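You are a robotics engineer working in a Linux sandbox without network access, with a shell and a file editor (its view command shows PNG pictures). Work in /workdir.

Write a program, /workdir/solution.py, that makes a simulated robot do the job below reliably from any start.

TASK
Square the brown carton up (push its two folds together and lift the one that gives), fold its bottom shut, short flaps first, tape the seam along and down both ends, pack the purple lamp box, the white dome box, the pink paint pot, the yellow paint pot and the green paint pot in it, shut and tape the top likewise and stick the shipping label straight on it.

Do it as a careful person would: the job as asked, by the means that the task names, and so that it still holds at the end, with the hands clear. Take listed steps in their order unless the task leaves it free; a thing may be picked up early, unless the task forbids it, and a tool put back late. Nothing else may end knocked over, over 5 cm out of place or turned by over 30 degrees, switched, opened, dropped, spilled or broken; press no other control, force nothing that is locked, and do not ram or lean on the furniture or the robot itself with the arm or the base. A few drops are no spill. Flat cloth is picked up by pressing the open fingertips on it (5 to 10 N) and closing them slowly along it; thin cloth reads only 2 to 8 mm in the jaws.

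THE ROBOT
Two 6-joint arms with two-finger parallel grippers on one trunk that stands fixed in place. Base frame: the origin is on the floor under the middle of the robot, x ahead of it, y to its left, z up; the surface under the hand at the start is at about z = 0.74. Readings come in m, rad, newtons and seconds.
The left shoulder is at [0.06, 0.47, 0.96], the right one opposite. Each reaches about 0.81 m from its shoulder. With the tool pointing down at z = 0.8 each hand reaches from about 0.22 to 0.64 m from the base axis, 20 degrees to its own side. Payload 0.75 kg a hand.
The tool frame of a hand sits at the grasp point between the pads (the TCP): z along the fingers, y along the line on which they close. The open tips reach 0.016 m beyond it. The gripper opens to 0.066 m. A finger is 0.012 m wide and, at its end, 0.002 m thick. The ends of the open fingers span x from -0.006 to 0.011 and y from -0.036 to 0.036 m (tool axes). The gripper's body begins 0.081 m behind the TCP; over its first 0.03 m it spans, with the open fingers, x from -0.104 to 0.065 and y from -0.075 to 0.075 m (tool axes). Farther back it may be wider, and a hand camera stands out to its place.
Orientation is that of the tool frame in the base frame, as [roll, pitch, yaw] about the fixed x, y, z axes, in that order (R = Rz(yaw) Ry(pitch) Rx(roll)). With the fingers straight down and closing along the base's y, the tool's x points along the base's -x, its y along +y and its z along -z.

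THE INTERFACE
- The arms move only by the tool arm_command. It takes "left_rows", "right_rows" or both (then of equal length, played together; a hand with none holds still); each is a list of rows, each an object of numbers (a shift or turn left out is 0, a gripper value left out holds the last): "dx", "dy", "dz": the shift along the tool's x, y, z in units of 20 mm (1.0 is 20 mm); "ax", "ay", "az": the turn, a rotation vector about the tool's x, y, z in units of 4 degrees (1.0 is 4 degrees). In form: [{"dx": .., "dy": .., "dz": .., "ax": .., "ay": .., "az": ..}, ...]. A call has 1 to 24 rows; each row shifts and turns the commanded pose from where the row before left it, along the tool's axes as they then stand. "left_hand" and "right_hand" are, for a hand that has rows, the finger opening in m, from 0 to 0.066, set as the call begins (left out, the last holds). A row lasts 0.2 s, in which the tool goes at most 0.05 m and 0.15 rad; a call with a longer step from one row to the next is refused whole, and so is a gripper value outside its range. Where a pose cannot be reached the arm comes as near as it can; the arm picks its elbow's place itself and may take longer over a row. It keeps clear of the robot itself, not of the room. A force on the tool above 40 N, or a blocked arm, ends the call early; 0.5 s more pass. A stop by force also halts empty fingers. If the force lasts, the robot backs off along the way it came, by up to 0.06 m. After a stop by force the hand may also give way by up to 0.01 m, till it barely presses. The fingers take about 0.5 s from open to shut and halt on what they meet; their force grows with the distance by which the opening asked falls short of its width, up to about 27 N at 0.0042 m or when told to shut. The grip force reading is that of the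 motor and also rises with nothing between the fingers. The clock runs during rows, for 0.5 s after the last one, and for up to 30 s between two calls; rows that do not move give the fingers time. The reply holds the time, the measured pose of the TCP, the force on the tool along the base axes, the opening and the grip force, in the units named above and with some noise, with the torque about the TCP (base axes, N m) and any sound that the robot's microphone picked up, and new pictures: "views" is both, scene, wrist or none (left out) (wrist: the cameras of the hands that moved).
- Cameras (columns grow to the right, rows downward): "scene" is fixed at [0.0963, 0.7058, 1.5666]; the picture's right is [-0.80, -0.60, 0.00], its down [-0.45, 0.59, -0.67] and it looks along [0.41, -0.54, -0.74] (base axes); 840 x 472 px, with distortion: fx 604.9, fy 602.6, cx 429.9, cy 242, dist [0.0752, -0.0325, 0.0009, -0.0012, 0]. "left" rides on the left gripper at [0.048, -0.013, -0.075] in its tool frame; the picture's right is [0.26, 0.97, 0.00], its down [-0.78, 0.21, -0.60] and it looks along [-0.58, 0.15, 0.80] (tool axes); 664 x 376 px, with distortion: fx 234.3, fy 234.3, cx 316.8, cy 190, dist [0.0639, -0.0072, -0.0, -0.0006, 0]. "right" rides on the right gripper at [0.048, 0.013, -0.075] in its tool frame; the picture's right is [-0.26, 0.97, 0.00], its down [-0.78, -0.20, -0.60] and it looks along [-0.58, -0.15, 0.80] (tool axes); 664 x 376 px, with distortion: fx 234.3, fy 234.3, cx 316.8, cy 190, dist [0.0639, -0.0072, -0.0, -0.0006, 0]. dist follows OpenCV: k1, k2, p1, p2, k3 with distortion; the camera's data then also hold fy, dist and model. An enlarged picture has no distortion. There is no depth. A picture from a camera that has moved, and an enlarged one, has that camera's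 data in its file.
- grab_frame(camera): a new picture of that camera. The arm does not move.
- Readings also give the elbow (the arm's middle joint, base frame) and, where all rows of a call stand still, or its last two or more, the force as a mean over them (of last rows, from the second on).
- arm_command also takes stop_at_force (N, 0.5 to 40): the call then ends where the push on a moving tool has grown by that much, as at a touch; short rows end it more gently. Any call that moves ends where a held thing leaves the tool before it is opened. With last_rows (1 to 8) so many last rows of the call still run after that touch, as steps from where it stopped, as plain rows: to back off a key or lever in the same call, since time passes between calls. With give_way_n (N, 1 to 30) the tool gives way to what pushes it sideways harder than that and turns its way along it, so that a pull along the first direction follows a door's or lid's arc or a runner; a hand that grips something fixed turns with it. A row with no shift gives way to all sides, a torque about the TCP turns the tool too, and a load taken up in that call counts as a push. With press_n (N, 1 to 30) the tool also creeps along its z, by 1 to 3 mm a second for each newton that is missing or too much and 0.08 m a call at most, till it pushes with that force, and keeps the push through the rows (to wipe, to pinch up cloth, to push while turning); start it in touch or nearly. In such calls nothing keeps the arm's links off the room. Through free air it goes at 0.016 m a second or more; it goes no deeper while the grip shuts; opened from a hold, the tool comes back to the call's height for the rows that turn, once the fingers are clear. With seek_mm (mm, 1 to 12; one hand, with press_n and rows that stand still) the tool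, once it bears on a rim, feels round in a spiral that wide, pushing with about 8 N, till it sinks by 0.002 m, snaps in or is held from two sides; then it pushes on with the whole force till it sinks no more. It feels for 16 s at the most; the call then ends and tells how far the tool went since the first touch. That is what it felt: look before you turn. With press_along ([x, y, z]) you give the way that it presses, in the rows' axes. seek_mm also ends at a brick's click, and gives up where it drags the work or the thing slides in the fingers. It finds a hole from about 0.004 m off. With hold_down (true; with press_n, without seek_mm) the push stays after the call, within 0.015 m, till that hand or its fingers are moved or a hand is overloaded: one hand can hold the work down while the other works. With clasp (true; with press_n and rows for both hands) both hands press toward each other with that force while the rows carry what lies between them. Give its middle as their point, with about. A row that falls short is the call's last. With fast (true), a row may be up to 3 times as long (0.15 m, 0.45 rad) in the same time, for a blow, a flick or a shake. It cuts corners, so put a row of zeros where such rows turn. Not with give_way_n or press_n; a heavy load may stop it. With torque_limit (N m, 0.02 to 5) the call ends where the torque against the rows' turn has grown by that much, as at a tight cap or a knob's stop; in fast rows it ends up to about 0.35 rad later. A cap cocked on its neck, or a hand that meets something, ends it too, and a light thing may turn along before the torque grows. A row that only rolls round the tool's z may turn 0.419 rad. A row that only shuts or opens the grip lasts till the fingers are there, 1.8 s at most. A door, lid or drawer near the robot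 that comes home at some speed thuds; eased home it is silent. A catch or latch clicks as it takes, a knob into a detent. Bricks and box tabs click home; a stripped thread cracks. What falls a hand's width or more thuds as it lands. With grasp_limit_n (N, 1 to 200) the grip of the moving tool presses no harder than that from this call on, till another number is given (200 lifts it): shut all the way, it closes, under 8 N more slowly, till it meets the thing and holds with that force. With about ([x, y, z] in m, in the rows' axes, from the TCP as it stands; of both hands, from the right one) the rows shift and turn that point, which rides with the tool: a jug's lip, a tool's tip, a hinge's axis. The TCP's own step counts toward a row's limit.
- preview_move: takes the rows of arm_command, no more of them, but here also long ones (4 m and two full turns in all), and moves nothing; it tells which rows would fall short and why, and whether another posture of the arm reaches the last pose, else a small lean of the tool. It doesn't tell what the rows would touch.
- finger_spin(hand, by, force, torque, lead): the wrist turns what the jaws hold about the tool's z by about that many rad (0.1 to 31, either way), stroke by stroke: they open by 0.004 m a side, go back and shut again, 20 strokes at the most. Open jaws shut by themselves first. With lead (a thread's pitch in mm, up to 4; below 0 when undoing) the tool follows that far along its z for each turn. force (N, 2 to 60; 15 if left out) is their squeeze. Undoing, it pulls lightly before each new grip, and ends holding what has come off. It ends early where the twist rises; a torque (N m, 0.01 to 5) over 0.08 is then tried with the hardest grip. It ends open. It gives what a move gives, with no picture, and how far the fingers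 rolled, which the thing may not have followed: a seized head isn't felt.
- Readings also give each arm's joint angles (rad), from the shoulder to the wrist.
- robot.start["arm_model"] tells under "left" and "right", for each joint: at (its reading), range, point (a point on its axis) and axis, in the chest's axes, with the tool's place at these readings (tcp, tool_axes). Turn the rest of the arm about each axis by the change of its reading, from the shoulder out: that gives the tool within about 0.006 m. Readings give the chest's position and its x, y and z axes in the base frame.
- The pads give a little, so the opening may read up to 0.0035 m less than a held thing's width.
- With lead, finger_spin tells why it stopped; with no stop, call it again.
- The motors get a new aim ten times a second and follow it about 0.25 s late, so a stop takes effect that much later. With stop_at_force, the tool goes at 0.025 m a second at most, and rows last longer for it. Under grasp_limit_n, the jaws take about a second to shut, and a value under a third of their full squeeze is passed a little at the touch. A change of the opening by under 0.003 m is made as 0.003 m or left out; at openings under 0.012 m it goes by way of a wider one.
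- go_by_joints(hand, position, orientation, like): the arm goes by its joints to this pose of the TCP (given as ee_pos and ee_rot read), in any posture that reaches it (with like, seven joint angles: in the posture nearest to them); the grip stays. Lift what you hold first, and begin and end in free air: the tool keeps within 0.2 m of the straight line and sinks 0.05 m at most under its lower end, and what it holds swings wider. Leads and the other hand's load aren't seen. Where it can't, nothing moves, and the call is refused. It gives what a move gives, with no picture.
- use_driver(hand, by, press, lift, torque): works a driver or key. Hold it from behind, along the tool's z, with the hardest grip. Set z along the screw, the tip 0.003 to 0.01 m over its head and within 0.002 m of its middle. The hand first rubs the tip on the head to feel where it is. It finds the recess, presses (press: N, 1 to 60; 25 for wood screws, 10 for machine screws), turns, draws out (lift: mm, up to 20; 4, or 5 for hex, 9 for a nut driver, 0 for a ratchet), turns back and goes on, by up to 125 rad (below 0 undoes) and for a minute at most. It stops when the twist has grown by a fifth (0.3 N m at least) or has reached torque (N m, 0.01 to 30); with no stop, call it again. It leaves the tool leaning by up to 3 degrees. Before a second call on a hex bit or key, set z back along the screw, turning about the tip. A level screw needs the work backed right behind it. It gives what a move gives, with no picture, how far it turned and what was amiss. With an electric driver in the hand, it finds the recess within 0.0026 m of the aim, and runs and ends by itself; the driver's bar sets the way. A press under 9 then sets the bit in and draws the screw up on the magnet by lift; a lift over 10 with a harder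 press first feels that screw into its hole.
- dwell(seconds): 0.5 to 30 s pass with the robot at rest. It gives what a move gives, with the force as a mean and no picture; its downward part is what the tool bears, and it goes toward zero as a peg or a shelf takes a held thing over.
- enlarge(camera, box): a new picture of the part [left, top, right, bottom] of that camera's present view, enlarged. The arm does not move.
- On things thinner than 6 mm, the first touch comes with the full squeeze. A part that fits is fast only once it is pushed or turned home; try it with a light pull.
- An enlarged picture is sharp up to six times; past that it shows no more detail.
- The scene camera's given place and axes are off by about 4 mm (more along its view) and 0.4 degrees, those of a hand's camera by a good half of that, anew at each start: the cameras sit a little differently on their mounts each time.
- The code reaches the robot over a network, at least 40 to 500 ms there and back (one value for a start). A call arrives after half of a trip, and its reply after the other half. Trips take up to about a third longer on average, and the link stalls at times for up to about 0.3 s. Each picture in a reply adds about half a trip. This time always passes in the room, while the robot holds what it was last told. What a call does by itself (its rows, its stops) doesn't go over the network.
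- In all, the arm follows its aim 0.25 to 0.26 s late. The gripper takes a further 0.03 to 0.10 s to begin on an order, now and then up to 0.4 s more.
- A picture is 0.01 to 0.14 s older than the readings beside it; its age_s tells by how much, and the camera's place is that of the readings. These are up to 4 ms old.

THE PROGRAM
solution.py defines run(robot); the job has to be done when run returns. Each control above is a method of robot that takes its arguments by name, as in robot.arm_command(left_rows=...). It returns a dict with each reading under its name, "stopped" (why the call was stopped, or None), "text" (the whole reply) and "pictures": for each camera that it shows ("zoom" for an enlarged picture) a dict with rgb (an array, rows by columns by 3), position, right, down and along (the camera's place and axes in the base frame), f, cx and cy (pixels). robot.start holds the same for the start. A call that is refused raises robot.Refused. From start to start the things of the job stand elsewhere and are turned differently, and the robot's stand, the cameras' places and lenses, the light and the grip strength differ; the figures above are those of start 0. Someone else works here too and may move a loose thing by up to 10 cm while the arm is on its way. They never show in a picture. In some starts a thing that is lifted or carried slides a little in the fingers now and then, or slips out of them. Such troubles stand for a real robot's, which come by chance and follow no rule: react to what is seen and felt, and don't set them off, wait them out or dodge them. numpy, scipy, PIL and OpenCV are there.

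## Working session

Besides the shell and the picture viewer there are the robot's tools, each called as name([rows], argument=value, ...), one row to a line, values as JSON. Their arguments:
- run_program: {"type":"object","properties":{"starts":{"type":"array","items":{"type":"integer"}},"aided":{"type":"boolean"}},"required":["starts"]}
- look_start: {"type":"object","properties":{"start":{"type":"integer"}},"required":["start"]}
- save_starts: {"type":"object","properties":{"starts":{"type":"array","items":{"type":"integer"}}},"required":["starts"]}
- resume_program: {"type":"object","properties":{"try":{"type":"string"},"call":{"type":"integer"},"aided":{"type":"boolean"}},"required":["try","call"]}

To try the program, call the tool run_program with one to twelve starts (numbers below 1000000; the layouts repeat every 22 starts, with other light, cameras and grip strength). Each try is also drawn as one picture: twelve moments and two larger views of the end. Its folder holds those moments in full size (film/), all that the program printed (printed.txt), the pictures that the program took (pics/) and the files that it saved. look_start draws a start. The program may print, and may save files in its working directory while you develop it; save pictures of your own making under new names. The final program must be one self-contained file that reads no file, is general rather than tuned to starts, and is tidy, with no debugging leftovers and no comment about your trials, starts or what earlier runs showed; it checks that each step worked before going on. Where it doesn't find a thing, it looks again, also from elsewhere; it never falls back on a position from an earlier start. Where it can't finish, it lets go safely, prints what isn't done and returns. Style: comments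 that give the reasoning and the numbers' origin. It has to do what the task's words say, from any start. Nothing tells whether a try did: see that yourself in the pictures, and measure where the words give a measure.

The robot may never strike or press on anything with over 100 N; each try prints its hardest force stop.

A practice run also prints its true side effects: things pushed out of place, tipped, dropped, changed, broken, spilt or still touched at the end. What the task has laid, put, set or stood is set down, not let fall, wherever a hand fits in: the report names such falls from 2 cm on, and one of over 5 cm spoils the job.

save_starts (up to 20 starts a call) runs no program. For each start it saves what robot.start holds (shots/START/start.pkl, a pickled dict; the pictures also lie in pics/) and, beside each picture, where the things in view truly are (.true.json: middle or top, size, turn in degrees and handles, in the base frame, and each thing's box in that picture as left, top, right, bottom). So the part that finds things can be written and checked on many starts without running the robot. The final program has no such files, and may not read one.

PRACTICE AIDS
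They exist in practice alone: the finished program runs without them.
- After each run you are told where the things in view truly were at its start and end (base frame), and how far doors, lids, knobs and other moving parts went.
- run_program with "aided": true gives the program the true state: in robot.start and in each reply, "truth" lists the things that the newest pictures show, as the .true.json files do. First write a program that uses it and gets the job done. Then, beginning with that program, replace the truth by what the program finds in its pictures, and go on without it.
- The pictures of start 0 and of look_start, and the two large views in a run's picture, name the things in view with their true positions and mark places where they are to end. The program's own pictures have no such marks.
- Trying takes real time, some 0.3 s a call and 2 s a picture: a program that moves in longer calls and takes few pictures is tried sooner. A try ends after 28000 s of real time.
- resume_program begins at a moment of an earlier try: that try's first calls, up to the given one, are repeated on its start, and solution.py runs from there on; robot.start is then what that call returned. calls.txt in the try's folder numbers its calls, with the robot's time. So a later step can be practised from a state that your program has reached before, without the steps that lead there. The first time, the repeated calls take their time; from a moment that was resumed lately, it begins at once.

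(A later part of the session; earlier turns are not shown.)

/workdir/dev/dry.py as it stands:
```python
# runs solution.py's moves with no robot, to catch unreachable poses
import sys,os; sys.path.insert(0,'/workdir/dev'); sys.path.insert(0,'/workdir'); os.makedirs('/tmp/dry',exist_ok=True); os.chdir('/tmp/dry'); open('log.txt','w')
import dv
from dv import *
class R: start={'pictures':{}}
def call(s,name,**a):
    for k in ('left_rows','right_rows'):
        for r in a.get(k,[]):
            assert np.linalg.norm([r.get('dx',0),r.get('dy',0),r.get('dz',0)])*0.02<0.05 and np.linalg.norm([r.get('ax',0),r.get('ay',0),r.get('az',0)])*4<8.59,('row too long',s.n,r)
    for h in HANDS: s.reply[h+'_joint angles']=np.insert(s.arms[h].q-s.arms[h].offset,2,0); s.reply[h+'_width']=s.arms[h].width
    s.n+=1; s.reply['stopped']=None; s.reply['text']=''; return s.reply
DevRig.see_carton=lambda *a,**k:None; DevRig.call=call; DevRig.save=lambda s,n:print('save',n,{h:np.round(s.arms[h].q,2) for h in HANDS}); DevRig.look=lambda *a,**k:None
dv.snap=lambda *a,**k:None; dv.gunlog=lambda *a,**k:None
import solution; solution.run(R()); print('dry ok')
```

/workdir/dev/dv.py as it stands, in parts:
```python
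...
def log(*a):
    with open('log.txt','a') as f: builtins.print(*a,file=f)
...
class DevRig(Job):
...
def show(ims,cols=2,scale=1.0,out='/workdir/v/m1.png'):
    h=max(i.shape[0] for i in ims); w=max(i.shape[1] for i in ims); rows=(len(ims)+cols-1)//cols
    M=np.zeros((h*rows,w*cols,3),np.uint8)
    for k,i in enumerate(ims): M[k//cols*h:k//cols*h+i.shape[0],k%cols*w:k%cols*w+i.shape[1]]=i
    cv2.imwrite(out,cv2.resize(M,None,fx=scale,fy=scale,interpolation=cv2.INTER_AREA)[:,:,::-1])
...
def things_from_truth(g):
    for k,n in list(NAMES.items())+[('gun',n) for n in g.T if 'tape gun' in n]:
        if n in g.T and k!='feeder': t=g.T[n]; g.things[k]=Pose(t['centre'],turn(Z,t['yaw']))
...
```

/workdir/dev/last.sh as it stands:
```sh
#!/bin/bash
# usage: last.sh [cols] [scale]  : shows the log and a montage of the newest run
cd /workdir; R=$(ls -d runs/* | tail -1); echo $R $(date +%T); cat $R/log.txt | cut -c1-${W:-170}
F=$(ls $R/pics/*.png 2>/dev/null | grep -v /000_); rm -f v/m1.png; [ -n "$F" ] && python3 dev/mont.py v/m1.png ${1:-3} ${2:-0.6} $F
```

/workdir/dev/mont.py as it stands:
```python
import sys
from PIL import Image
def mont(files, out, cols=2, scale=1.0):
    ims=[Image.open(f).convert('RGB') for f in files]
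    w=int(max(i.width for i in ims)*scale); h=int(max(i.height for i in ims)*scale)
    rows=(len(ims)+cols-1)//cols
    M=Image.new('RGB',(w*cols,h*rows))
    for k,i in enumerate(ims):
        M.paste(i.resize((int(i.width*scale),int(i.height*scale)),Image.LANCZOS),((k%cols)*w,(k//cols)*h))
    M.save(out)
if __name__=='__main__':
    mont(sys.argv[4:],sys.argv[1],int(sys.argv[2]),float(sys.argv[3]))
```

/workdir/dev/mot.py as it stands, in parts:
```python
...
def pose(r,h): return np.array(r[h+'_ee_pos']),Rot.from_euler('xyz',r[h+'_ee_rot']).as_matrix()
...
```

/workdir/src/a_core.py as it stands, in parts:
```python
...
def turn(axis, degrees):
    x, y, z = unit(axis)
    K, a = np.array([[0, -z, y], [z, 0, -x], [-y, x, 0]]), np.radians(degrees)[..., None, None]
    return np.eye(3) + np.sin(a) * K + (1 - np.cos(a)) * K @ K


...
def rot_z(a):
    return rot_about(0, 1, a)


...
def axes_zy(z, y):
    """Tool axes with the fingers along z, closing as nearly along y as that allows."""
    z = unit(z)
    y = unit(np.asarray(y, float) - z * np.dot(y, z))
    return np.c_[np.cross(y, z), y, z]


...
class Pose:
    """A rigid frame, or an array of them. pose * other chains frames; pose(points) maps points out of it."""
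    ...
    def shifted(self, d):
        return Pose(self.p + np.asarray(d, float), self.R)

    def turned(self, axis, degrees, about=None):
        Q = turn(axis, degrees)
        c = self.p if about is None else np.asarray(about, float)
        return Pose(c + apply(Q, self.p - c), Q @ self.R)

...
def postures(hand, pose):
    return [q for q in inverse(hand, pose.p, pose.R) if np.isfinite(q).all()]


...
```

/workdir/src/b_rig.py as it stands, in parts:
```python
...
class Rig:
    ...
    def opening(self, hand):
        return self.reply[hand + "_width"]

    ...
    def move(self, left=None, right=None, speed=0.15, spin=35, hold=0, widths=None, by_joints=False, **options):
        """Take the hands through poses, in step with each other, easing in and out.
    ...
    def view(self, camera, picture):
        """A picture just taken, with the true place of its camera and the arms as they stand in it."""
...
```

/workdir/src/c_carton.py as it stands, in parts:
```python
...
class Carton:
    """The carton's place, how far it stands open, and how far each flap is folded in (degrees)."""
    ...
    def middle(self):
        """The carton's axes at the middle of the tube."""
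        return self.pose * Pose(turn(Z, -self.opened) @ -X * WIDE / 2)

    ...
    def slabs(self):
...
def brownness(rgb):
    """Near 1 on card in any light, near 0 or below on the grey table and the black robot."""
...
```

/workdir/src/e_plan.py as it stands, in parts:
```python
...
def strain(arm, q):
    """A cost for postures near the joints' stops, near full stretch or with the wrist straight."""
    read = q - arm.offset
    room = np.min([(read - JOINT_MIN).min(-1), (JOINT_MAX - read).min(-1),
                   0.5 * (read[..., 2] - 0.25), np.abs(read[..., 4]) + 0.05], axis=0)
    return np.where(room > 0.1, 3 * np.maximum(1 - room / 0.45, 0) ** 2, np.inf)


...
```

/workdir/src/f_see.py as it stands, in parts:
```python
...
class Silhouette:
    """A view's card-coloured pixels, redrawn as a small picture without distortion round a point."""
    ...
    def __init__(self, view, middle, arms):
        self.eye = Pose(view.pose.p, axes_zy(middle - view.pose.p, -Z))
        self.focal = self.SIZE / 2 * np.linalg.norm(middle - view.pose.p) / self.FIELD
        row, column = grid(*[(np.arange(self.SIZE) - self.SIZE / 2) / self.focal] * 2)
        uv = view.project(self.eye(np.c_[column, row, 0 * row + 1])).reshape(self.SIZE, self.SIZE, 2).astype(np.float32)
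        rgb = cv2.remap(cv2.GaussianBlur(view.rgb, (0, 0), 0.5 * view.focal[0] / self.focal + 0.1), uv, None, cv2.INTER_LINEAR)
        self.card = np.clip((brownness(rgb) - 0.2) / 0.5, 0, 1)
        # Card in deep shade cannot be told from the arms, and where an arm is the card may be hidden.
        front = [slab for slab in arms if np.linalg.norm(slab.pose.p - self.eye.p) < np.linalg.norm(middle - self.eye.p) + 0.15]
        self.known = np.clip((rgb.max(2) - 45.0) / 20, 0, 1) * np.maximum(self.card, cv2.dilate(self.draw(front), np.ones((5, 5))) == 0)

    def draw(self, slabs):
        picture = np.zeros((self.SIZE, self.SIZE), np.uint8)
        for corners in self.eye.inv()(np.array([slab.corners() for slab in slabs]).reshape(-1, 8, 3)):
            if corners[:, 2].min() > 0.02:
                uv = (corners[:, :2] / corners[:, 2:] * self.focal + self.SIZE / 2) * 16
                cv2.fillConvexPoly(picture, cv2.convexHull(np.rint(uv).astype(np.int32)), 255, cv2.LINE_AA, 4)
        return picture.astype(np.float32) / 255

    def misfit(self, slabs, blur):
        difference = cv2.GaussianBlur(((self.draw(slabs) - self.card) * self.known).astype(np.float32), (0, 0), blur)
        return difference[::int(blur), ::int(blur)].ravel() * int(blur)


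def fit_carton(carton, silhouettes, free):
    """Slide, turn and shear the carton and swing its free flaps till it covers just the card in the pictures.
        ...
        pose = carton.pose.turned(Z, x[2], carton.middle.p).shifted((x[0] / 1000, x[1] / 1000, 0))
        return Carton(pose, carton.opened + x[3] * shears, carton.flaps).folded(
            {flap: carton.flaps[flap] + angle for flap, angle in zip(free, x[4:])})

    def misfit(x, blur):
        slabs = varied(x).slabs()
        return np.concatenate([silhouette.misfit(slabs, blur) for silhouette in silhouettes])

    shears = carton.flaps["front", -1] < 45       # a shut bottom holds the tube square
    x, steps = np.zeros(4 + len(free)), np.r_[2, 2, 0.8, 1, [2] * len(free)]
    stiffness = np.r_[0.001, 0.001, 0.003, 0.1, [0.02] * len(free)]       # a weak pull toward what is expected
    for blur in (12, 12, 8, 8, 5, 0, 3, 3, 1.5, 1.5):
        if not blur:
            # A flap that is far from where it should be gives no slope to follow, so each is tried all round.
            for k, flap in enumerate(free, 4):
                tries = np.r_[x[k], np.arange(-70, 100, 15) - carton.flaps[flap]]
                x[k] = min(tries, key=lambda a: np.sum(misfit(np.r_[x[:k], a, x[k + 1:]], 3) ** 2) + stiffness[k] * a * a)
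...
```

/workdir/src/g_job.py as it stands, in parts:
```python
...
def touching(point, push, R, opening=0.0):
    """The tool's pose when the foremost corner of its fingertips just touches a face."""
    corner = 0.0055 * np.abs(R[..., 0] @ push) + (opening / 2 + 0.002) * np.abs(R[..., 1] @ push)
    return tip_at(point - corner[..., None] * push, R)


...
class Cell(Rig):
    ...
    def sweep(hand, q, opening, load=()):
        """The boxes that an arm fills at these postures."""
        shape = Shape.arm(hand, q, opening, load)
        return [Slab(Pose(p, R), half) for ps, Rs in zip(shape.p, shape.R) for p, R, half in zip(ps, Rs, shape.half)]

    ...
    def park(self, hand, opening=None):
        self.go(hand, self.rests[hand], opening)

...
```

```bash
cd /workdir && python3 dev/lay.py && for r in 013 015; do cat runs/${r}_start11/log.txt 2>/dev/null | cut -c1-200 | head -70 || cat runs/${r}_start11/printed.txt | head -60; done
```

```text
0.744 [array([0.4799, 0.2171, 0.7442]), array([ 0.4775, -0.2227,  0.7428])]
0.741 [array([0.4782, 0.2171, 0.7403]), array([ 0.4764, -0.2233,  0.7394])]
0.738 [array([0.4786, 0.217 , 0.7403]), array([ 0.4775, -0.2226,  0.74  ])]
0.735 [array([0.4788, 0.217 , 0.7403]), array([ 0.4779, -0.2231,  0.74  ])]
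[in] n=27 t=69.3
   l p=[0.485 0.177 0.767] e=[-1  1 -1] a=[ 0.2  0.1 -0.3] F=[-6  3  2] w=0.0661 q=[0.51 0.75 1.47 0.33 0.82 0.29]
   r p=[ 0.486 -0.178  0.778] e=[ 0 -1  1] a=[-0.2 -0.   0.1] F=[-6 -4  2] w=0.0661 q=[0.48 0.72 1.5  0.43 0.8  0.2 ]
   CARTON  n=27: c=[0.48, 0.088, 0.742] yaw=-90.0 tilt=0 Lb=0 Rb=-0 Ft=0 Lt=0 Rt=-0 Bw=178 Lw=2 Rw=2
[d0.005] n=28 t=70.8
   l p=[0.487 0.177 0.766] e=[ 1  7 -1] a=[0.7 0.3 0.1] F=[-7  9  2] w=0.0661 q=[0.51 0.76 1.45 0.32 0.83 0.31]
   r p=[ 0.487 -0.178  0.776] e=[ 2 -6 -1] a=[-0.5  0.2 -0.3] F=[-6 -8  2] w=0.0661 q=[0.48 0.72 1.49 0.42 0.81 0.21]
   CARTON  n=28: c=[0.481, 0.088, 0.742] yaw=-90.0 tilt=0 Lb=0 Rb=-0 Ft=0 Lt=0 Rt=-0 Bw=178 Lw=2 Rw=2
[array([0.4822, 0.2043, 0.7419]), array([ 0.4826, -0.2041,  0.7504])]
[d0.01] n=29 t=72.2
   l p=[0.489 0.176 0.766] e=[ 4 11 -1] a=[1.  0.2 0.3] F=[-8 11  3] w=0.0661 q=[0.51 0.76 1.44 0.31 0.84 0.32]
   r p=[ 0.49  -0.178  0.777] e=[  4 -11  -1] a=[-0.9  0.1 -0.4] F=[ -8 -11   3] w=0.0661 q=[0.48 0.73 1.48 0.41 0.82 0.23]
   CARTON  n=29: c=[0.482, 0.087, 0.742] yaw=-90.0 tilt=0 Lb=0 Rb=-0 Ft=0 Lt=0 Rt=-0 Bw=178 Lw=2 Rw=2
[array([0.4843, 0.2037, 0.7425]), array([ 0.4852, -0.2042,  0.7506])]
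[d0.015] n=30 t=73.5
   l p=[0.49  0.175 0.766] e=[ 5 16 -2] a=[1.3 0.3 0.5] F=[-8 14  4] w=0.0661 q=[0.52 0.77 1.42 0.3  0.84 0.33]
   r p=[ 0.491 -0.178  0.776] e=[  6 -15  -1] a=[-1.2  0.1 -0.6] F=[ -7 -14   4] w=0.0661 q=[0.49 0.74 1.47 0.4  0.82 0.24]
   CARTON  n=30: c=[0.484, 0.087, 0.742] yaw=-90.0 tilt=0 Lb=0 Rb=-0 Ft=0 Lt=0 Rt=-0 Bw=178 Lw=2 Rw=2
[array([0.4854, 0.2031, 0.7418]), array([ 0.4862, -0.2038,  0.7503])]
[d0.02] n=31 t=75.0
   l p=[0.493 0.175 0.766] e=[ 7 20 -2] a=[1.6 0.3 0.8] F=[-11  20   6] w=0.0661 q=[0.52 0.78 1.41 0.29 0.85 0.35]
   r p=[ 0.493 -0.178  0.776] e=[  8 -20  -2] a=[-1.6  0.1 -0.7] F=[ -8 -19   7] w=0.0661 q=[0.49 0.74 1.45 0.39 0.83 0.25]
   CARTON  n=31: c=[0.487, 0.087, 0.742] yaw=-90.0 tilt=0 Lb=0 Rb=-0 Ft=0 Lt=0 Rt=-0 Bw=178 Lw=2 Rw=2
[array([0.4879, 0.2029, 0.7421]), array([ 0.4886, -0.2039,  0.7501])]
[z0.005] n=33 t=76.6
   r p=[ 0.494 -0.178  0.776] e=[  8 -20  -6] a=[-1.6  0.1 -0.7] F=[  1 -14  -3] w=0.0661 q=[0.49 0.74 1.45 0.39 0.83 0.25]
   CARTON  n=33: c=[0.487, 0.087, 0.742] yaw=-90.0 tilt=0 Lb=0 Rb=-0 Ft=0 Lt=0 Rt=-0 Bw=178 Lw=2 Rw=2
[z0.01] n=34 t=77.8
   r p=[ 0.493 -0.178  0.781] e=[  7 -20  -7] a=[-1.6  0.3 -0.5] F=[  1 -14  -4] w=0.0661 q=[0.49 0.73 1.45 0.39 0.84 0.25]
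   CARTON  n=34: c=[0.487, 0.087, 0.742] yaw=-90.0 tilt=0 Lb=0 Rb=-0 Ft=0 Lt=0 Rt=-0 Bw=176 Lw=4 Rw=4
[z0.02] n=35 t=79.2
   r p=[ 0.493 -0.177  0.792] e=[  8 -20  -6] a=[-1.4  0.3 -0.7] F=[  2 -13  -3] w=0.0661 q=[0.49 0.71 1.45 0.38 0.86 0.27]
   CARTON  n=35: c=[0.487, 0.087, 0.742] yaw=-90.0 tilt=0 Lb=0 Rb=-0 Ft=0 Lt=0 Rt=-0 Bw=173 Lw=7 Rw=7
[z0.03] n=36 t=80.6
   r p=[ 0.492 -0.176  0.801] e=[  7 -19  -6] a=[-1.4  0.3 -0.6] F=[  0 -13  -3] w=0.0661 q=[0.49 0.69 1.45 0.37 0.88 0.28]
   CARTON  n=36: c=[0.487, 0.086, 0.743] yaw=-90.0 tilt=1 Lb=0 Rb=-0 Ft=0 Lt=0 Rt=-0 Bw=171 Lw=9 Rw=9
SAVED sq after call 37 /workdir/runs/013_start11
[] n=21 t=61.2
   l p=[0.463 0.223 0.759] e=[-2  0  1] a=[ 0.3  0.2 -0.4] F=[-8  4  6] w=0.0 q=[ 0.36  0.67  1.75  0.78  0.7  -1.82]
   r p=[ 0.467 -0.194  0.778] e=[-2  0  1] a=[ 0.   0.1 -0.1] F=[2 0 2] w=0.0661 q=[0.47 0.65 1.63 0.46 0.75 0.15]
[a2] n=22 t=62.8
   l p=[0.473 0.213 0.759] e=[ 8 16  1] a=[ 0.7 -0.4  1.2] F=[-5 16  6] w=0.0 q=[ 0.38  0.69  1.7   0.76  0.69 -1.76]
   r p=[ 0.473 -0.178  0.777] e=[  3 -12   0] a=[-0.8  0.3 -0.4] F=[ -7 -14   6] w=0.0661 q=[0.5  0.69 1.56 0.45 0.77 0.2 ]
   CARTON  n=22: c=[0.479, 0.087, 0.742] yaw=-89.0 tilt=0 Bb=0 Lb=0 Rb=-0 Lt=0 Rt=-0 Bw=178 Lw=2 Rw=2
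[a6] n=23 t=64.2
   l p=[0.473 0.211 0.758] e=[ 8 15  0] a=[ 0.8 -0.5  0.8] F=[-6 14  7] w=0.0 q=[ 0.38  0.69  1.7   0.75  0.69 -1.75]
   r p=[ 0.474 -0.182  0.782] e=[  4 -15  -7] a=[-1.5  0.1 -0.3] F=[ 6 -6 -4] w=0.0661 q=[0.48 0.67 1.58 0.47 0.77 0.17]
   CARTON  n=23: c=[0.479, 0.085, 0.743] yaw=-89.0 tilt=1 Bb=0 Lb=0 Rb=-0 Lt=0 Rt=-0 Bw=178 Lw=2 Rw=2
[a13] n=24 t=65.8
   l p=[0.472 0.211 0.758] e=[ 7 12  0] a=[ 0.5 -0.5  0.8] F=[5 8 2] w=0.0 q=[ 0.38  0.69  1.7   0.76  0.69 -1.77]
   r p=[ 0.475 -0.182  0.804] e=[  5 -14  -6] a=[-1.4  0.1 -0.3] F=[ 7 -6 -2] w=0.0661 q=[0.46 0.63 1.59 0.53 0.8  0.12]
   CARTON  n=24: c=[0.48, 0.085, 0.749] yaw=-89.0 tilt=4 Bb=0 Lb=0 Rb=-0 Lt=0 Rt=-0 Bw=178 Lw=2 Rw=2
[a25] n=26 t=68.2
   l p=[0.472 0.211 0.759] e=[ 7 13  1] a=[ 0.5 -0.5  0.8] F=[ 2 11  3] w=0.0 q=[ 0.38  0.69  1.71  0.76  0.69 -1.77]
   r p=[ 0.475 -0.179  0.841] e=[  5 -16  -4] a=[-1.5 -0.2 -0.5] F=[ 5 -8 -1] w=0.0661 q=[0.44 0.55 1.61 0.61 0.84 0.06]
   CARTON  n=26: c=[0.48, 0.086, 0.76] yaw=-89.0 tilt=9 Bb=0 Lb=0 Rb=-0 Lt=0 Rt=-0 Bw=178 Lw=2 Rw=2
[a45] n=27 t=70.4
   l p=[0.48  0.194 0.759] e=[15 23  2] a=[ 0.9 -0.9  2.1] F=[-4 20  9] w=0.0 q=[ 0.4   0.71  1.67  0.83  0.68 -1.78]
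   r p=[ 0.479 -0.188  0.894] e=[ 10 -21  -1] a=[-1.7 -1.1 -0.8] F=[  3 -10   1] w=0.0661 q=[ 0.38  0.45  1.63  0.75  0.92 -0.05]
   CARTON  n=27: c=[0.485, 0.069, 0.767] yaw=-89.0 tilt=12 Bb=-0 Lb=0 Rb=-0 Lt=0 Rt=-0 Bw=170 Lw=10 Rw=10
[a65] n=28 t=72.4
   l p=[0.471 0.141 0.759] e=[6 9 2] a=[ 0.3 -0.4  0.7] F=[-4  9  5] w=0.0 q=[ 0.47  0.77  1.61  1.01  0.69 -1.88]
   r p=[ 0.473 -0.168  0.934] e=[ 3 -5  4] a=[-0.2 -0.8 -0.2] F=[ 4 -1  3] w=0.0661 q=[ 0.37  0.41  1.64  0.93  0.97 -0.14]
   CARTON  n=28: c=[0.48, 0.011, 0.742] yaw=-89.0 tilt=0 Bb=0 Lb=0 Rb=-0 Lt=0 Rt=-0 Bw=114 Lw=66 Rw=66
SAVED sq after call 29 /workdir/runs/015_start11
   CARTON released n=30: c=[0.477, 0.004, 0.742] yaw=-89.0 tilt=0 Bb=-0 Fb=0 Lb=0 Ft=0 Lt=0 Bw=161 Lw=19 Rw=19
   CARTON  n=31: c=[0.477, 0.004, 0.742] yaw=-89.0 tilt=0 Bb=0 Fb=0 Lb=0 Ft=0 Lt=0 Bw=161 Lw=19 Rw=19
```

View /workdir/v/m1.png

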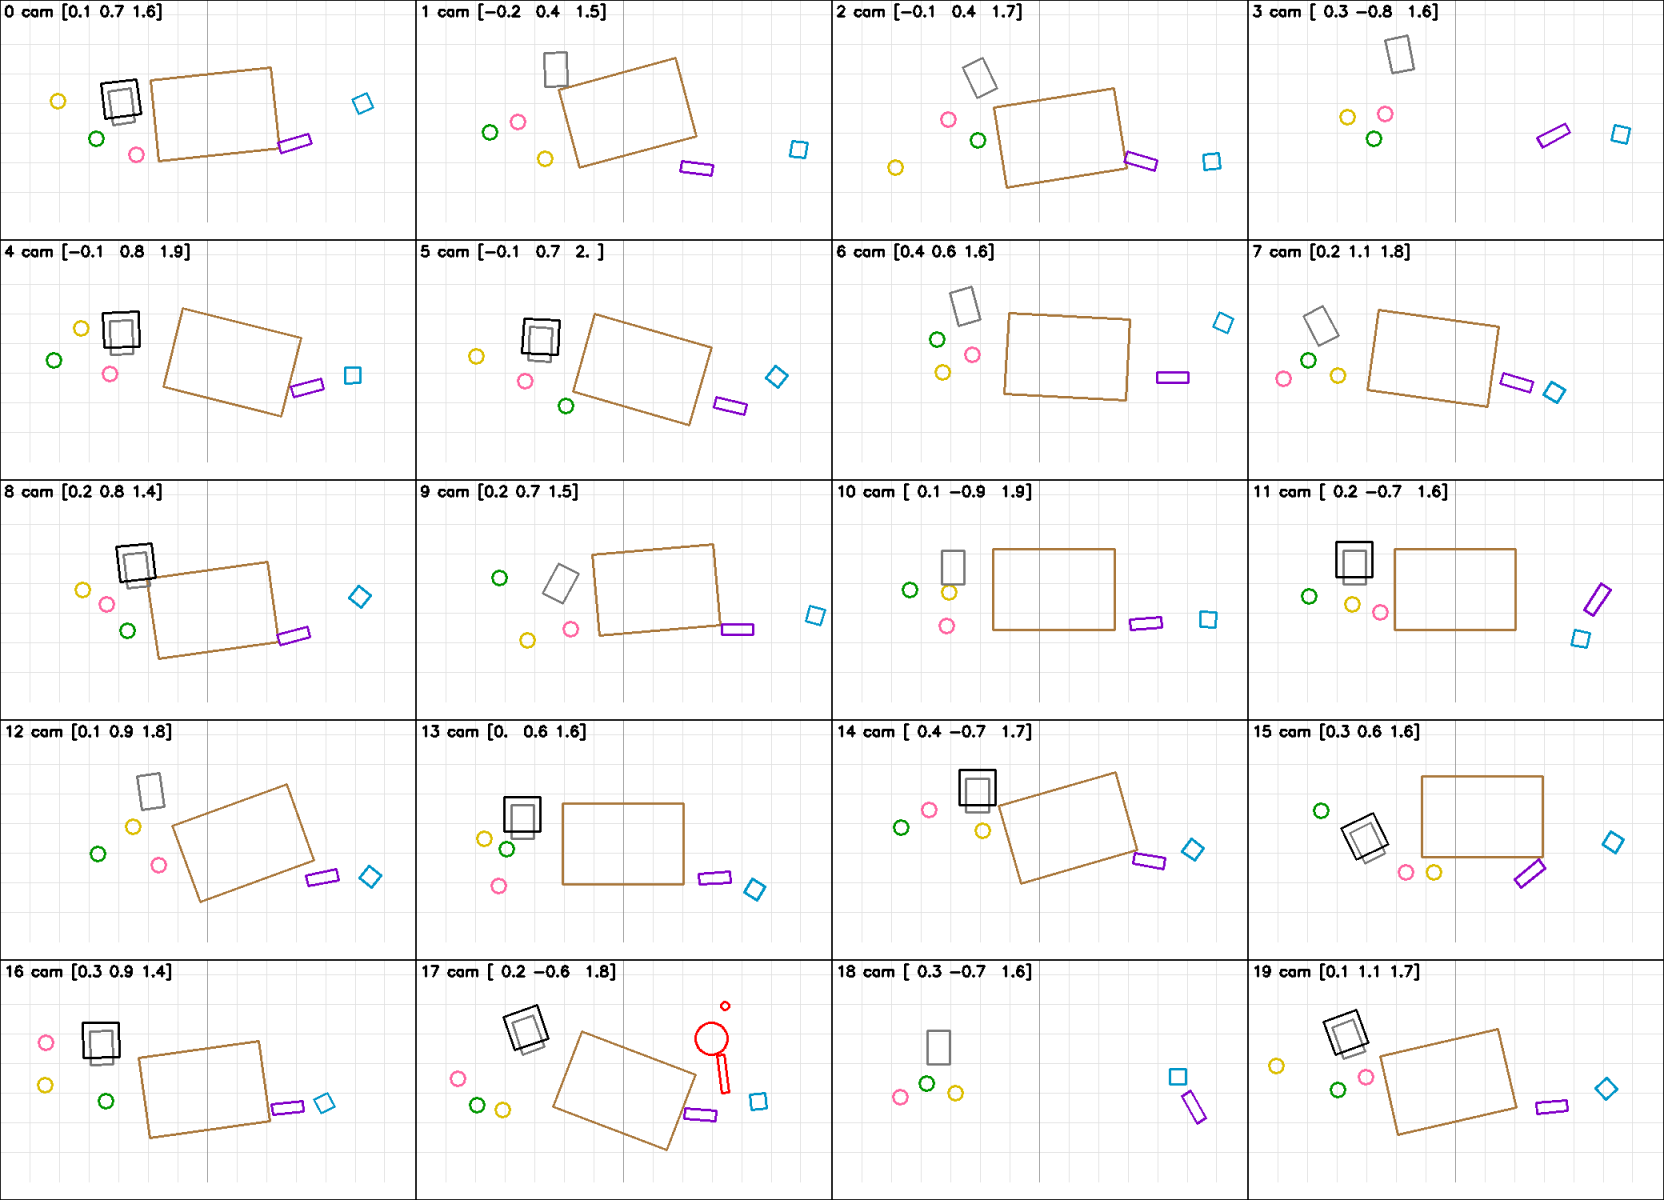

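```bash
cd /workdir && cat > dev/mklay.py <<'E'
import sys; sys.path.insert(0,'/workdir/dev')
from dv import *
L={}
for s in range(20):
    if os.path.exists(f'runs/067_start{s}/cal.pkl') or s==8:
        d=f'runs/067_start{s}' if s!=8 else 'runs/066_start8'
        st=pickle.load(open(d+'/cal.pkl','rb')); T=st['T']; notice=st['things']['notice']
    else:
        v=pickle.load(open(f'runs/065_start{s}/views.pkl','rb')); T=v[3]; notice=None
    class G: pass
    g=G(); g.T=T; g.things={}; things_from_truth(g)
    c=T['brown carton']; yaw=np.radians(c['yaw']+90); mid=np.array(c['centre'])-rot_z(yaw)[:,1]*0.085
    if notice is None: notice=Pose((0.72,0,TABLE))
    g.things['feeder']=g.things['label']; g.things['notice']=notice
    L[s]=dict(things={k:(p.p,p.R) for k,p in g.things.items()},flat=(mid[0],mid[1],yaw),eye=json.load(open(f'shots/{s}/pics/000_scene.json')))
    print(s,np.round(L[s]['flat'][:2],3),round(np.degrees(yaw)),{k:(*np.round(p.p[:2],2),round(np.degrees(np.arctan2(p.R[1,0],p.R[0,0])))) for k,p in g.things.items() if k in('gun','label','notice')},len(g.things))
pickle.dump(L,open('st/layouts.pkl','wb'))
E
python3 dev/mklay.py 2>&1 | sed 's/np.float64//g'
```

```text
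0 [ 0.464 -0.027] 6 {'label': ((0.49), (0.29), -83), 'gun': ((0.6), (-0.36), 13), 'notice': ((0.72), (0.0), 0)} 9
1 [ 0.468 -0.015] 15 {'label': ((0.62), (0.23), -89), 'gun': ((0.44), (-0.42), 5), 'notice': ((0.72), (0.0), 0)} 9
2 [ 0.383 -0.071] 9 {'label': ((0.59), (0.2), -65), 'gun': ((0.52), (-0.34), 4), 'notice': ((0.72), (0.0), 0)} 9
3 [ 0.471 -0.074] -8 {'label': ((0.67), (0.19), -79), 'gun': ((0.62), (-0.39), 24), 'notice': ((0.72), (0.0), 0)} 9
4 [ 0.436 -0.084] -14 {'label': ((0.52), (0.29), -88), 'gun': ((0.56), (-0.36), 1), 'notice': ((0.72), (0.0), 0)} 9
5 [ 0.413 -0.065] -16 {'label': ((0.5), (0.28), -93), 'gun': ((0.51), (-0.32), -6), 'notice': ((0.72), (0.0), 0)} 9
6 [ 0.456 -0.095] -3 {'label': ((0.63), (0.25), -74), 'gun': ((0.6), (-0.45), 4), 'notice': ((0.72), (0.0), 0)} 9
7 [0.449 0.074] -8 {'label': ((0.56), (0.45), -62), 'gun': ((0.63), (-0.26), 11), 'notice': ((0.72), (0.0), 0)} 9
8 [ 0.409 -0.019] 8 {'label': ((0.55), (0.24), -84), 'gun': ((0.54), (-0.34), 11), 'notice': ((0.74), (-0.02), 0)} 9
9 [ 0.478 -0.112] 5 {'label': ((0.5), (0.21), -119), 'gun': ((0.54), (-0.47), 24), 'notice': ((0.72), (0.0), 0)} 9
10 [ 0.48 -0.05] 0 {'label': ((0.56), (0.29), -90), 'gun': ((0.56), (-0.39), 10), 'notice': ((0.77), (-0.06), 0)} 9
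11 [0.48 0.  ] 0 {'label': ((0.56), (0.34), -90), 'gun': ((0.56), (-0.34), 10), 'notice': ((0.77), (-0.02), 0)} 9
12 [ 0.434 -0.122] 20 {'label': ((0.61), (0.19), -82), 'gun': ((0.59), (-0.44), 12), 'notice': ((0.66), (-0.12), -4)} 9
13 [0.43 0.  ] 0 {'label': ((0.5), (0.34), -90), 'gun': ((0.51), (-0.34), 10), 'notice': ((0.71), (-0.02), 0)} 9
14 [ 0.484 -0.098] 16 {'label': ((0.6), (0.21), -90), 'gun': ((0.64), (-0.38), 10), 'notice': ((0.79), (-0.02), 4)} 9
15 [ 0.523 -0.092] 0 {'label': ((0.43), (0.3), -64), 'gun': ((0.64), (-0.35), -12), 'notice': ((0.74), (0.08), -4)} 9
16 [0.412 0.01 ] 8 {'label': ((0.55), (0.36), -89), 'gun': ((0.58), (-0.24), 17), 'notice': ((0.72), (0.14), -2)} 9
17 [ 0.409 -0.004] -21 {'label': ((0.6), (0.32), -71), 'gun': ((0.55), (-0.31), 7), 'notice': ((0.73), (0.06), 2)} 9
18 [0.48 0.  ] 0 {'label': ((0.56), (0.34), -90), 'gun': ((0.56), (-0.34), 10), 'notice': ((0.76), (-0.0), 0)} 9
19 [0.438 0.023] 13 {'label': ((0.58), (0.36), -70), 'gun': ((0.55), (-0.31), 4), 'notice': ((0.77), (0.1), 2)} 9
```

```bash
cd /workdir && cat > solution.py <<'E'
import sys; sys.path.insert(0,'/workdir/dev')
from dv import *
@guarded
def run(robot):
    g=DevRig(robot,'/workdir/runs/067_start11/cal.pkl')
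    h='right'; spot=vec(0.42,-0.26,TABLE); out=[]
    for roll,tilts in ((90,(0,10,20,30)),(-90,(10,20,30,40)),(0,(15,30,42))):
        for k,t in enumerate(tilts):
            R=axes_zy(turn(X,-t)@-Z,Y)@turn(Z,roll); P=touching(spot,-Z,R)
            if k==0:
                q=min(postures(h,P.shifted(Z*0.04)),key=lambda q:strain(g.right,q)); g.go(h,q,0.0)
            g.move(right=[P.shifted(Z*0.012),P.shifted(Z*0.004)],speed=0.06)
            g.move(right=P.shifted(-Z*0.006),speed=0.02,hold=1)
            a=g.at(h); n=a.R.T@-Z; out.append((n,a.p[2]-TABLE)); log(roll,t,np.round(n,3),round((a.p[2]-TABLE)*1000,2),g.reply['right_force'],g.opening(h))
            g.move(right=P.shifted(Z*0.015),speed=0.06)
        g.move(right=P.shifted(Z*0.06),speed=0.1)
    pickle.dump(out,open('tips.pkl','wb'))
    # press on the middle of the flat carton
    top=g.carton.pose((-0.02,0.01,0)); P=touching(top,-Z,DOWN)
    g.go(h,min(postures(h,P.shifted(Z*0.04)),key=lambda q:strain(g.right,q)),0.0)
    for d in (0.004,-0.004,-0.012):
        g.move(right=P.shifted(Z*d),speed=0.03,hold=1); log(d,g.at(h)(TIP),g.T['brown carton left wall'])
    g.move(right=P.shifted(Z*0.05),speed=0.06); log(g.T['brown carton left wall'])
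E
python3 dev/dry.py 2>&1 | tail -3; cat /tmp/dry/log.txt | tail -5 | cut -c1-200
```

```text
EXC ValueError: min() iterable argument is empty
dry ok
  File "/workdir/solution.py", line 20, in run
    g.go(h,min(postures(h,P.shifted(Z*0.04)),key=lambda q:strain(g.right,q)),0.0)
           ~~~^^^^^^^^^^^^^^^^^^^^^^^^^^^^^^^^^^^^^^^^^^^^^^^^^^^^^^^^^^^^^^
ValueError: min() iterable argument is empty
```

```bash
cd /workdir && python3 - <<'E'
s=open('solution.py').read()
s=s.replace("    # press on the middle of the flat carton\n    top=g.carton.pose((-0.02,0.01,0)); P=touching(top,-Z,DOWN)\n    g.go(h,min(postures(h,P.shifted(Z*0.04)),key=lambda q:strain(g.right,q)),0.0)",
"    g.park(h); h='left'\n    top=g.carton.pose((-0.02,0.009,-0.03)); P=touching(top,-Z,axes_zy(vec(0.3,-0.3,-1),Y))\n    g.go(h,min(postures(h,P.shifted(Z*0.04)),key=lambda q:strain(g.left,q)),0.0)").replace("g.move(right=P.shifted(Z*d)","g.move(left=P.shifted(Z*d)").replace("g.move(right=P.shifted(Z*0.05),speed=0.06); log","g.move(left=P.shifted(Z*0.05),speed=0.06); log").replace("g.T['brown carton left wall'])","g.T['brown carton left wall']['now'],g.T['brown carton left wall']['pivot'])")
open('solution.py','w').write(s)
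E
python3 dev/dry.py 2>&1 | tail -3
```

```text
dry ok
```

resume_program(try="067_start11", call=25, aided=true)

```text
start 11: the program ran to its end; ended at 164 s after 46 calls; force stops 0; side effects: none; picture: runs/068_start11/film.png
truly, at the start (base frame, m): brown carton middle [0.48, 0.085, 0.742], turned -90.0 degrees; purple lamp box middle [0.445, -0.481, 0.756], turned 147.0 degrees; brown carton inside top [0.435, 0.085, 0.828], turned -90.0 degrees; white dome box middle [0.313, -0.424, 0.76], turned 169.0 degrees; pink paint pot middle [0.404, 0.252, 0.76], turned 4.0 degrees; yellow paint pot middle [0.43, 0.347, 0.76], turned -136.0 degrees; green paint pot middle [0.457, 0.494, 0.76], turned -67.0 degrees; shipping label middle [0.555, 0.34, 0.815], turned -90.0 degrees; brown carton back bottom flap middle [0.386, -0.085, 0.752], turned to 0.0 degrees (shut 90.0, open 0.0); brown carton left bottom flap middle [0.39, 0.12, 0.749], turned to 0.0 degrees (shut 90.0, open 0.0); label feeder middle [0.581, 0.34, 0.777], turned -90.0 degrees; brown carton right bottom flap middle [0.39, -0.12, 0.745], turned to -0.0 degrees (shut 90.0, open 0.0); brown carton left wall middle [0.48, 0.12, 0.749], turned to 2.0 degrees (shut 90.0, open 0.0); brown carton front bottom flap middle [0.386, 0.085, 0.742], turned to 0.0 degrees (shut 90.0, open 0.0); brown carton back wall middle [0.48, -0.085, 0.752], turned to 178.0 degrees (shut 90.0, open 0.0); brown carton right wall middle [0.48, -0.12, 0.745], turned to 2.0 degrees (shut 90.0, open 0.0)
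truly, at the end (base frame, m): brown carton middle [0.483, 0.082, 0.742], turned -90.0 degrees; purple lamp box middle [0.445, -0.481, 0.756], turned 147.0 degrees; brown carton inside top [0.439, 0.082, 0.828], turned -90.0 degrees; white dome box middle [0.313, -0.424, 0.76], turned 169.0 degrees; pink paint pot middle [0.404, 0.252, 0.76], turned 4.0 degrees; yellow paint pot middle [0.43, 0.347, 0.76], turned -136.0 degrees; green paint pot middle [0.457, 0.494, 0.76], turned -67.0 degrees; shipping label middle [0.555, 0.34, 0.815], turned -90.0 degrees; brown carton left wall middle [0.483, 0.117, 0.749], turned to 2.0 degrees (shut 90.0, open 0.0); brown carton front bottom flap middle [0.389, 0.082, 0.742], turned to 0.0 degrees (shut 90.0, open 0.0); brown carton left bottom flap middle [0.393, 0.117, 0.749], turned to 0.0 degrees (shut 90.0, open 0.0); brown carton front top flap middle [0.577, 0.082, 0.742], turned to 0.0 degrees (shut 90.0, open 0.0); brown carton left top flap middle [0.573, 0.117, 0.749], turned to 0.0 degrees (shut 90.0, open 0.0); brown carton back wall middle [0.483, -0.088, 0.752], turned to 178.0 degrees (shut 90.0, open 0.0); brown carton back bottom flap middle [0.389, -0.088, 0.752], turned to 0.0 degrees (shut 90.0, open 0.0); brown carton right wall middle [0.483, -0.123, 0.745], turned to 2.0 degrees (shut 90.0, open 0.0)
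truly, parts that move: brown carton back bottom flap turns from 90 (shut) to 0 (open) degrees: 0 at the start, 0 to 0 on the way, 0 at the end; brown carton left bottom flap turns from 90 (shut) to 0 (open) degrees: 0 at the start, 0 to 0 on the way, 0 at the end; brown carton right bottom flap turns from 90 (shut) to 0 (open) degrees: -0 at the start, -0 to -0 on the way, -0 at the end; brown carton left wall turns from 90 (shut) to 0 (open) degrees: 2 at the start, 2 to 2 on the way, 2 at the end; brown carton front bottom flap turns from 90 (shut) to 0 (open) degrees: 0 at the start, 0 to 0 on the way, 0 at the end; brown carton back wall turns from 90 (shut) to 0 (open) degrees: 178 at the start, 178 to 178 on the way, 178 at the end; brown carton right wall turns from 90 (shut) to 0 (open) degrees: 2 at the start, 2 to 2 on the way, 2 at the end; brown carton left top flap turns from 90 (shut) to 0 (open) degrees: 0 at the start, 0 to 0 on the way, 0 at the end
```

```bash
cd /workdir && W=200 dev/last.sh 2 0.5 | sed 's/ q=.*//; s/ eq=.*//' | grep -v '^ \['
```

```text
runs/068_start11 10:38:22
90 0 [ 0.003 -0.001  1.   ] 15.76 [-6.2, -5.2, 19.6] 0.0
90 10 [0.175 0.003 0.985] 17.1 [-11.8, -7.1, 15.9] 0.0
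90 20 [0.34  0.003 0.94 ] 17.77 [-10.9, -7.5, 13.6] 0.0
90 30 [ 0.499 -0.001  0.867] 18.48 [-10.0, -7.5, 12.0] 0.0
-90 10 [-0.174 -0.     0.985] 15.83 [-3.8, -1.3, 13.7] 0.0
-90 20 [-0.345  0.     0.939] 16.19 [-10.5, -8.8, 13.2] 0.0
-90 30 [-0.505 -0.003  0.863] 14.67 [-11.8, -8.8, 12.4] 0.0
-90 40 [-0.645  0.     0.764] 13.53 [-10.5, -9.1, 13.4] 0.0
0 15 [-0.003  0.264  0.964] 15.4 [-6.1, -2.7, 18.3] 0.0
0 30 [-0.001  0.501  0.865] 14.14 [-10.3, -7.9, 10.7] 0.0
0 42 [-0.     0.667  0.745] 12.69 [-8.4, -7.6, 8.0] 0.0
0.004 [0.4484 0.0644 0.7581] 2.0 [0.48, 0.035, 0.75]
-0.004 [0.4485 0.0643 0.7539] 2.0 [0.48, 0.035, 0.75]
-0.012 [0.4513 0.062  0.7528] 2.0 [0.483, 0.032, 0.75]
2.0 [0.483, 0.032, 0.75]
```

```bash
cd /workdir
cat > dev/t_sil.py <<'E'
import sys; sys.path.insert(0,'/workdir/dev')
from dv import *
rng=np.random.default_rng(0); ims=[]
for s in (10,11,12,15,17,19):
    class R: start={}
    g=DevRig(R(),f'runs/067_start{s}/cal.pkl'); views,T=pickle.load(open(f'runs/067_start{s}/views2.pkl','rb'))
    for name,vs in (('zoom',views[:1]),('hands',[views[1],views[8]])):
        out=[]
        for d in (0.01,0.05,0.1):
            a=rng.uniform(0,6.28); c0=Carton(g.carton.pose.turned(Z,rng.uniform(-1,1)*d*150,g.carton.middle.p).shifted((d*np.cos(a),d*np.sin(a),0)))
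            t0=time.time()
            sil=[Silhouette(v,c0.middle.p,sum([g.sweep(h,v.read[h]+g.arms[h].offset,v.opening[h]) for h in HANDS],[])) for v in vs]
            c,bad=fit_carton(c0,sil,[])
            out.append(f"{np.round((c.pose.p-g.carton.pose.p)[:2]*1000,1)} {c.pose.gap(g.carton.pose)[1]:.1f} o={c.opened:.1f} bad={bad:.3f} t={time.time()-t0:.1f}")
        print(s,name,' | '.join(out))
        for x in sil: ims.append((np.dstack([x.card,x.draw(c.slabs()),x.known*0.6])*255).astype(np.uint8))
show(ims,6,1)
E
python3 dev/t_sil.py
```

```text
10 zoom [ 0.4 -0.8] 0.2 o=1.9 bad=0.015 t=0.3 | [ 0.5 -0.8] 0.2 o=1.8 bad=0.015 t=0.4 | [ 0.4 -0.9] 0.2 o=1.9 bad=0.015 t=0.3
10 hands [0.  0.5] 0.1 o=1.9 bad=0.010 t=0.4 | [-0.   0.4] 0.1 o=1.9 bad=0.010 t=0.4 | [0.2 0.6] 0.0 o=2.0 bad=0.009 t=0.5
11 zoom [0.3 0.1] 0.1 o=2.3 bad=0.017 t=0.3 | [ 0.4 -0.1] 0.2 o=2.3 bad=0.017 t=0.3 | [ 0.4 -0.1] 0.1 o=2.3 bad=0.017 t=0.3
11 hands [-0.2  0.9] 0.2 o=1.6 bad=0.017 t=0.5 | [-0.1  0.8] 0.2 o=1.6 bad=0.016 t=0.4 | [0.  0.8] 0.1 o=1.7 bad=0.015 t=0.4
12 zoom [ 1.3 -3.6] 0.0 o=0.4 bad=0.009 t=0.3 | [ 1.3 -3.7] 0.0 o=0.2 bad=0.008 t=0.3 | [ 1.8 -4.9] 0.0 o=0.1 bad=0.008 t=0.3
12 hands [ 0.8 -0.7] 0.1 o=1.6 bad=0.018 t=0.4 | [ 0.6 -0.4] 0.1 o=1.6 bad=0.018 t=0.4 | [ 1.6 -2.4] 0.1 o=1.3 bad=0.010 t=0.4
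15 zoom [ 0.7 -3.7] 0.2 o=0.3 bad=0.012 t=0.3 | [ 0.7 -3.6] 0.2 o=0.3 bad=0.012 t=0.4 | [ 0.6 -3.7] 0.2 o=0.2 bad=0.012 t=0.3
15 hands [ 1.7 -2.3] 0.2 o=1.4 bad=0.018 t=0.4 | [ 1.4 -2.1] 0.1 o=1.4 bad=0.019 t=0.4 | [ 1.7 -3.6] 0.3 o=1.4 bad=0.012 t=0.6
17 zoom [ 0.3 -0.6] 0.2 o=3.3 bad=0.015 t=0.3 | [ 0.2 -0.8] 0.2 o=3.5 bad=0.015 t=0.3 | [ 0.3 -0.7] 0.2 o=3.4 bad=0.015 t=0.4
17 hands [ 0.7 -1. ] 0.3 o=1.6 bad=0.012 t=0.4 | [ 0.6 -0.9] 0.3 o=1.5 bad=0.011 t=0.4 | [ 0.4 -1.3] 0.3 o=1.5 bad=0.011 t=0.5
19 zoom [-0.2 -3.6] 0.4 o=0.4 bad=0.011 t=0.3 | [-0.2 -3.6] 0.4 o=0.4 bad=0.011 t=0.3 | [-0.4 -3.1] 0.5 o=0.5 bad=0.012 t=0.3
19 hands [-1.1 -0.2] 0.3 o=1.4 bad=0.017 t=0.4 | [-1.2  0.1] 0.3 o=1.4 bad=0.017 t=0.4 | [-0.9 -0.5] 0.3 o=1.4 bad=0.016 t=0.4
```

View /workdir/v/m1.png

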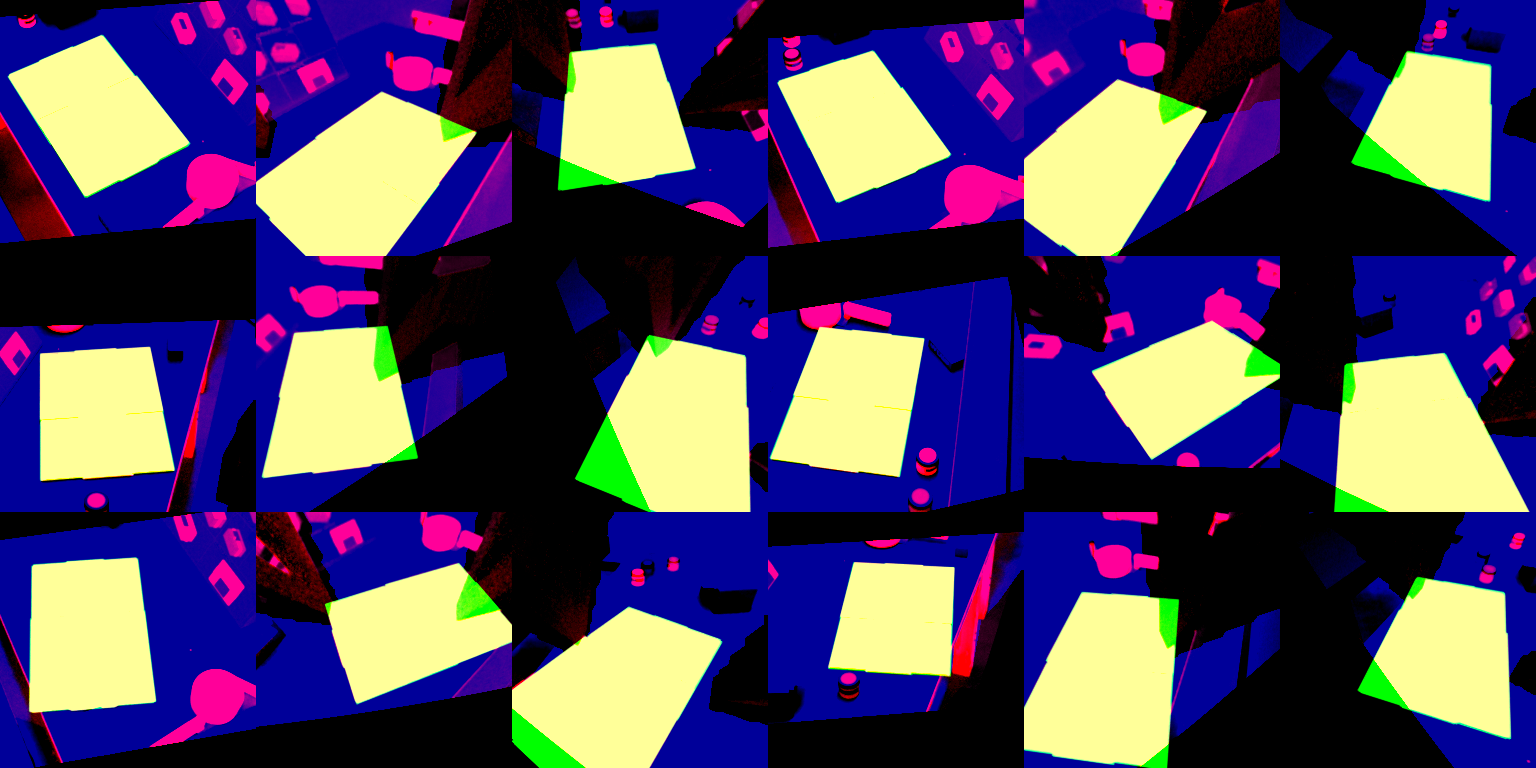

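```bash
cd /workdir && cp -r src bak/src_1040 && python3 - <<'E'
s=open('src/f_see.py').read()
a=s.index("        rgb = cv2.remap(cv2.GaussianBlur(view.rgb"); b=s.index("    def misfit(self, slabs, blur):")
s=s[:a]+'''        # Card in deep shade cannot be told from the arms, and where an arm is the card may be hidden.
        layers = np.dstack([(brownness(view.rgb) - 0.25) / 0.4, (view.rgb.max(2) - 45.0) / 20]).clip(0, 1).astype(np.float32)
        self.card, lit = cv2.split(cv2.remap(cv2.GaussianBlur(layers, (0, 0), 0.4 * view.focal[0] / self.focal), uv, None, cv2.INTER_LINEAR))
        front = [slab for slab in arms if np.linalg.norm(slab.pose.p - self.eye.p) < np.linalg.norm(middle - self.eye.p) + 0.15]
        self.known = cv2.erode(lit, np.ones((3, 3))) * np.maximum(self.card, cv2.dilate(self.draw(front), np.ones((5, 5))) == 0)

    def draw(self, slabs, fine=3):
        picture = np.zeros((self.SIZE * fine,) * 2, np.uint8)
        for corners in self.eye.inv()(np.array([slab.corners() for slab in slabs]).reshape(-1, 8, 3)):
            if corners[:, 2].min() > 0.02:
                uv = (corners[:, :2] / corners[:, 2:] * self.focal + self.SIZE / 2 + 0.5) * fine - 0.5
                cv2.fillConvexPoly(picture, cv2.convexHull(np.rint(uv * 16).astype(np.int32)), 255, cv2.LINE_8, 4)
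        return cv2.resize(picture, (self.SIZE,) * 2, interpolation=cv2.INTER_AREA).astype(np.float32) / 255

'''+s[b:]
s=s.replace('''    shears = carton.flaps["front", -1] < 45       # a shut bottom holds the tube square''','''    shears = carton.opened > FLAT and carton.flaps["front", -1] < 45       # a shut bottom holds the tube square''')
open('src/f_see.py','w').write(s)
E
python3 dev/t_sil.py
```

```text
10 zoom [ 0.3 -0. ] 0.0 o=2.0 bad=0.006 t=0.4 | [ 0.4 -0.2] 0.0 o=2.0 bad=0.006 t=0.3 | [ 0.3 -0.1] 0.0 o=2.0 bad=0.006 t=0.3
10 hands [0.2 0.4] 0.1 o=2.0 bad=0.004 t=0.5 | [0.3 0.4] 0.1 o=2.0 bad=0.005 t=0.5 | [0.3 0.7] 0.1 o=2.0 bad=0.004 t=0.5
11 zoom [0.1 0.1] 0.0 o=2.0 bad=0.006 t=0.3 | [0.2 0.1] 0.0 o=2.0 bad=0.007 t=0.3 | [0.2 0.1] 0.0 o=2.0 bad=0.006 t=0.3
11 hands [-0.  1.] 0.1 o=2.0 bad=0.010 t=0.5 | [0.1 0.9] 0.0 o=2.0 bad=0.009 t=0.5 | [0.  0.9] 0.0 o=2.0 bad=0.009 t=0.5
12 zoom [-0.   0.2] 0.0 o=2.0 bad=0.006 t=0.3 | [ 0.1 -0.1] 0.0 o=2.0 bad=0.006 t=0.3 | [0.1 0.1] 0.0 o=2.0 bad=0.006 t=0.3
12 hands [ 0.9 -0.5] 0.1 o=2.0 bad=0.011 t=0.5 | [ 0.8 -0.3] 0.1 o=2.0 bad=0.010 t=0.5 | [ 1.4 -1.3] 0.0 o=2.0 bad=0.007 t=0.5
15 zoom [ 0. -0.] 0.0 o=2.0 bad=0.008 t=0.3 | [0.1 0.1] 0.0 o=2.0 bad=0.008 t=0.3 | [ 0. -0.] 0.0 o=2.0 bad=0.008 t=0.3
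15 hands [ 1.2 -1.7] 0.2 o=2.0 bad=0.012 t=0.5 | [ 1.1 -1.6] 0.2 o=2.0 bad=0.012 t=0.5 | [ 1.2 -2.2] 0.3 o=2.0 bad=0.008 t=0.5
17 zoom [0.6 0.2] 0.1 o=2.0 bad=0.007 t=0.3 | [0.6 0.2] 0.1 o=2.0 bad=0.007 t=0.3 | [0.6 0.2] 0.1 o=2.0 bad=0.007 t=0.3
17 hands [0.9 0.1] 0.2 o=2.0 bad=0.007 t=0.5 | [0.9 0.2] 0.1 o=2.0 bad=0.007 t=0.5 | [0.8 0.1] 0.2 o=2.0 bad=0.006 t=0.5
19 zoom [-0.7  0.5] 0.1 o=2.0 bad=0.007 t=0.3 | [-0.8  0.5] 0.2 o=2.0 bad=0.007 t=0.3 | [-0.9  0.7] 0.2 o=2.0 bad=0.008 t=0.3
19 hands [-0.7 -0.2] 0.2 o=2.0 bad=0.009 t=0.5 | [-0.7 -0.1] 0.2 o=2.0 bad=0.009 t=0.5 | [-0.7 -0.4] 0.2 o=2.0 bad=0.009 t=0.5
```

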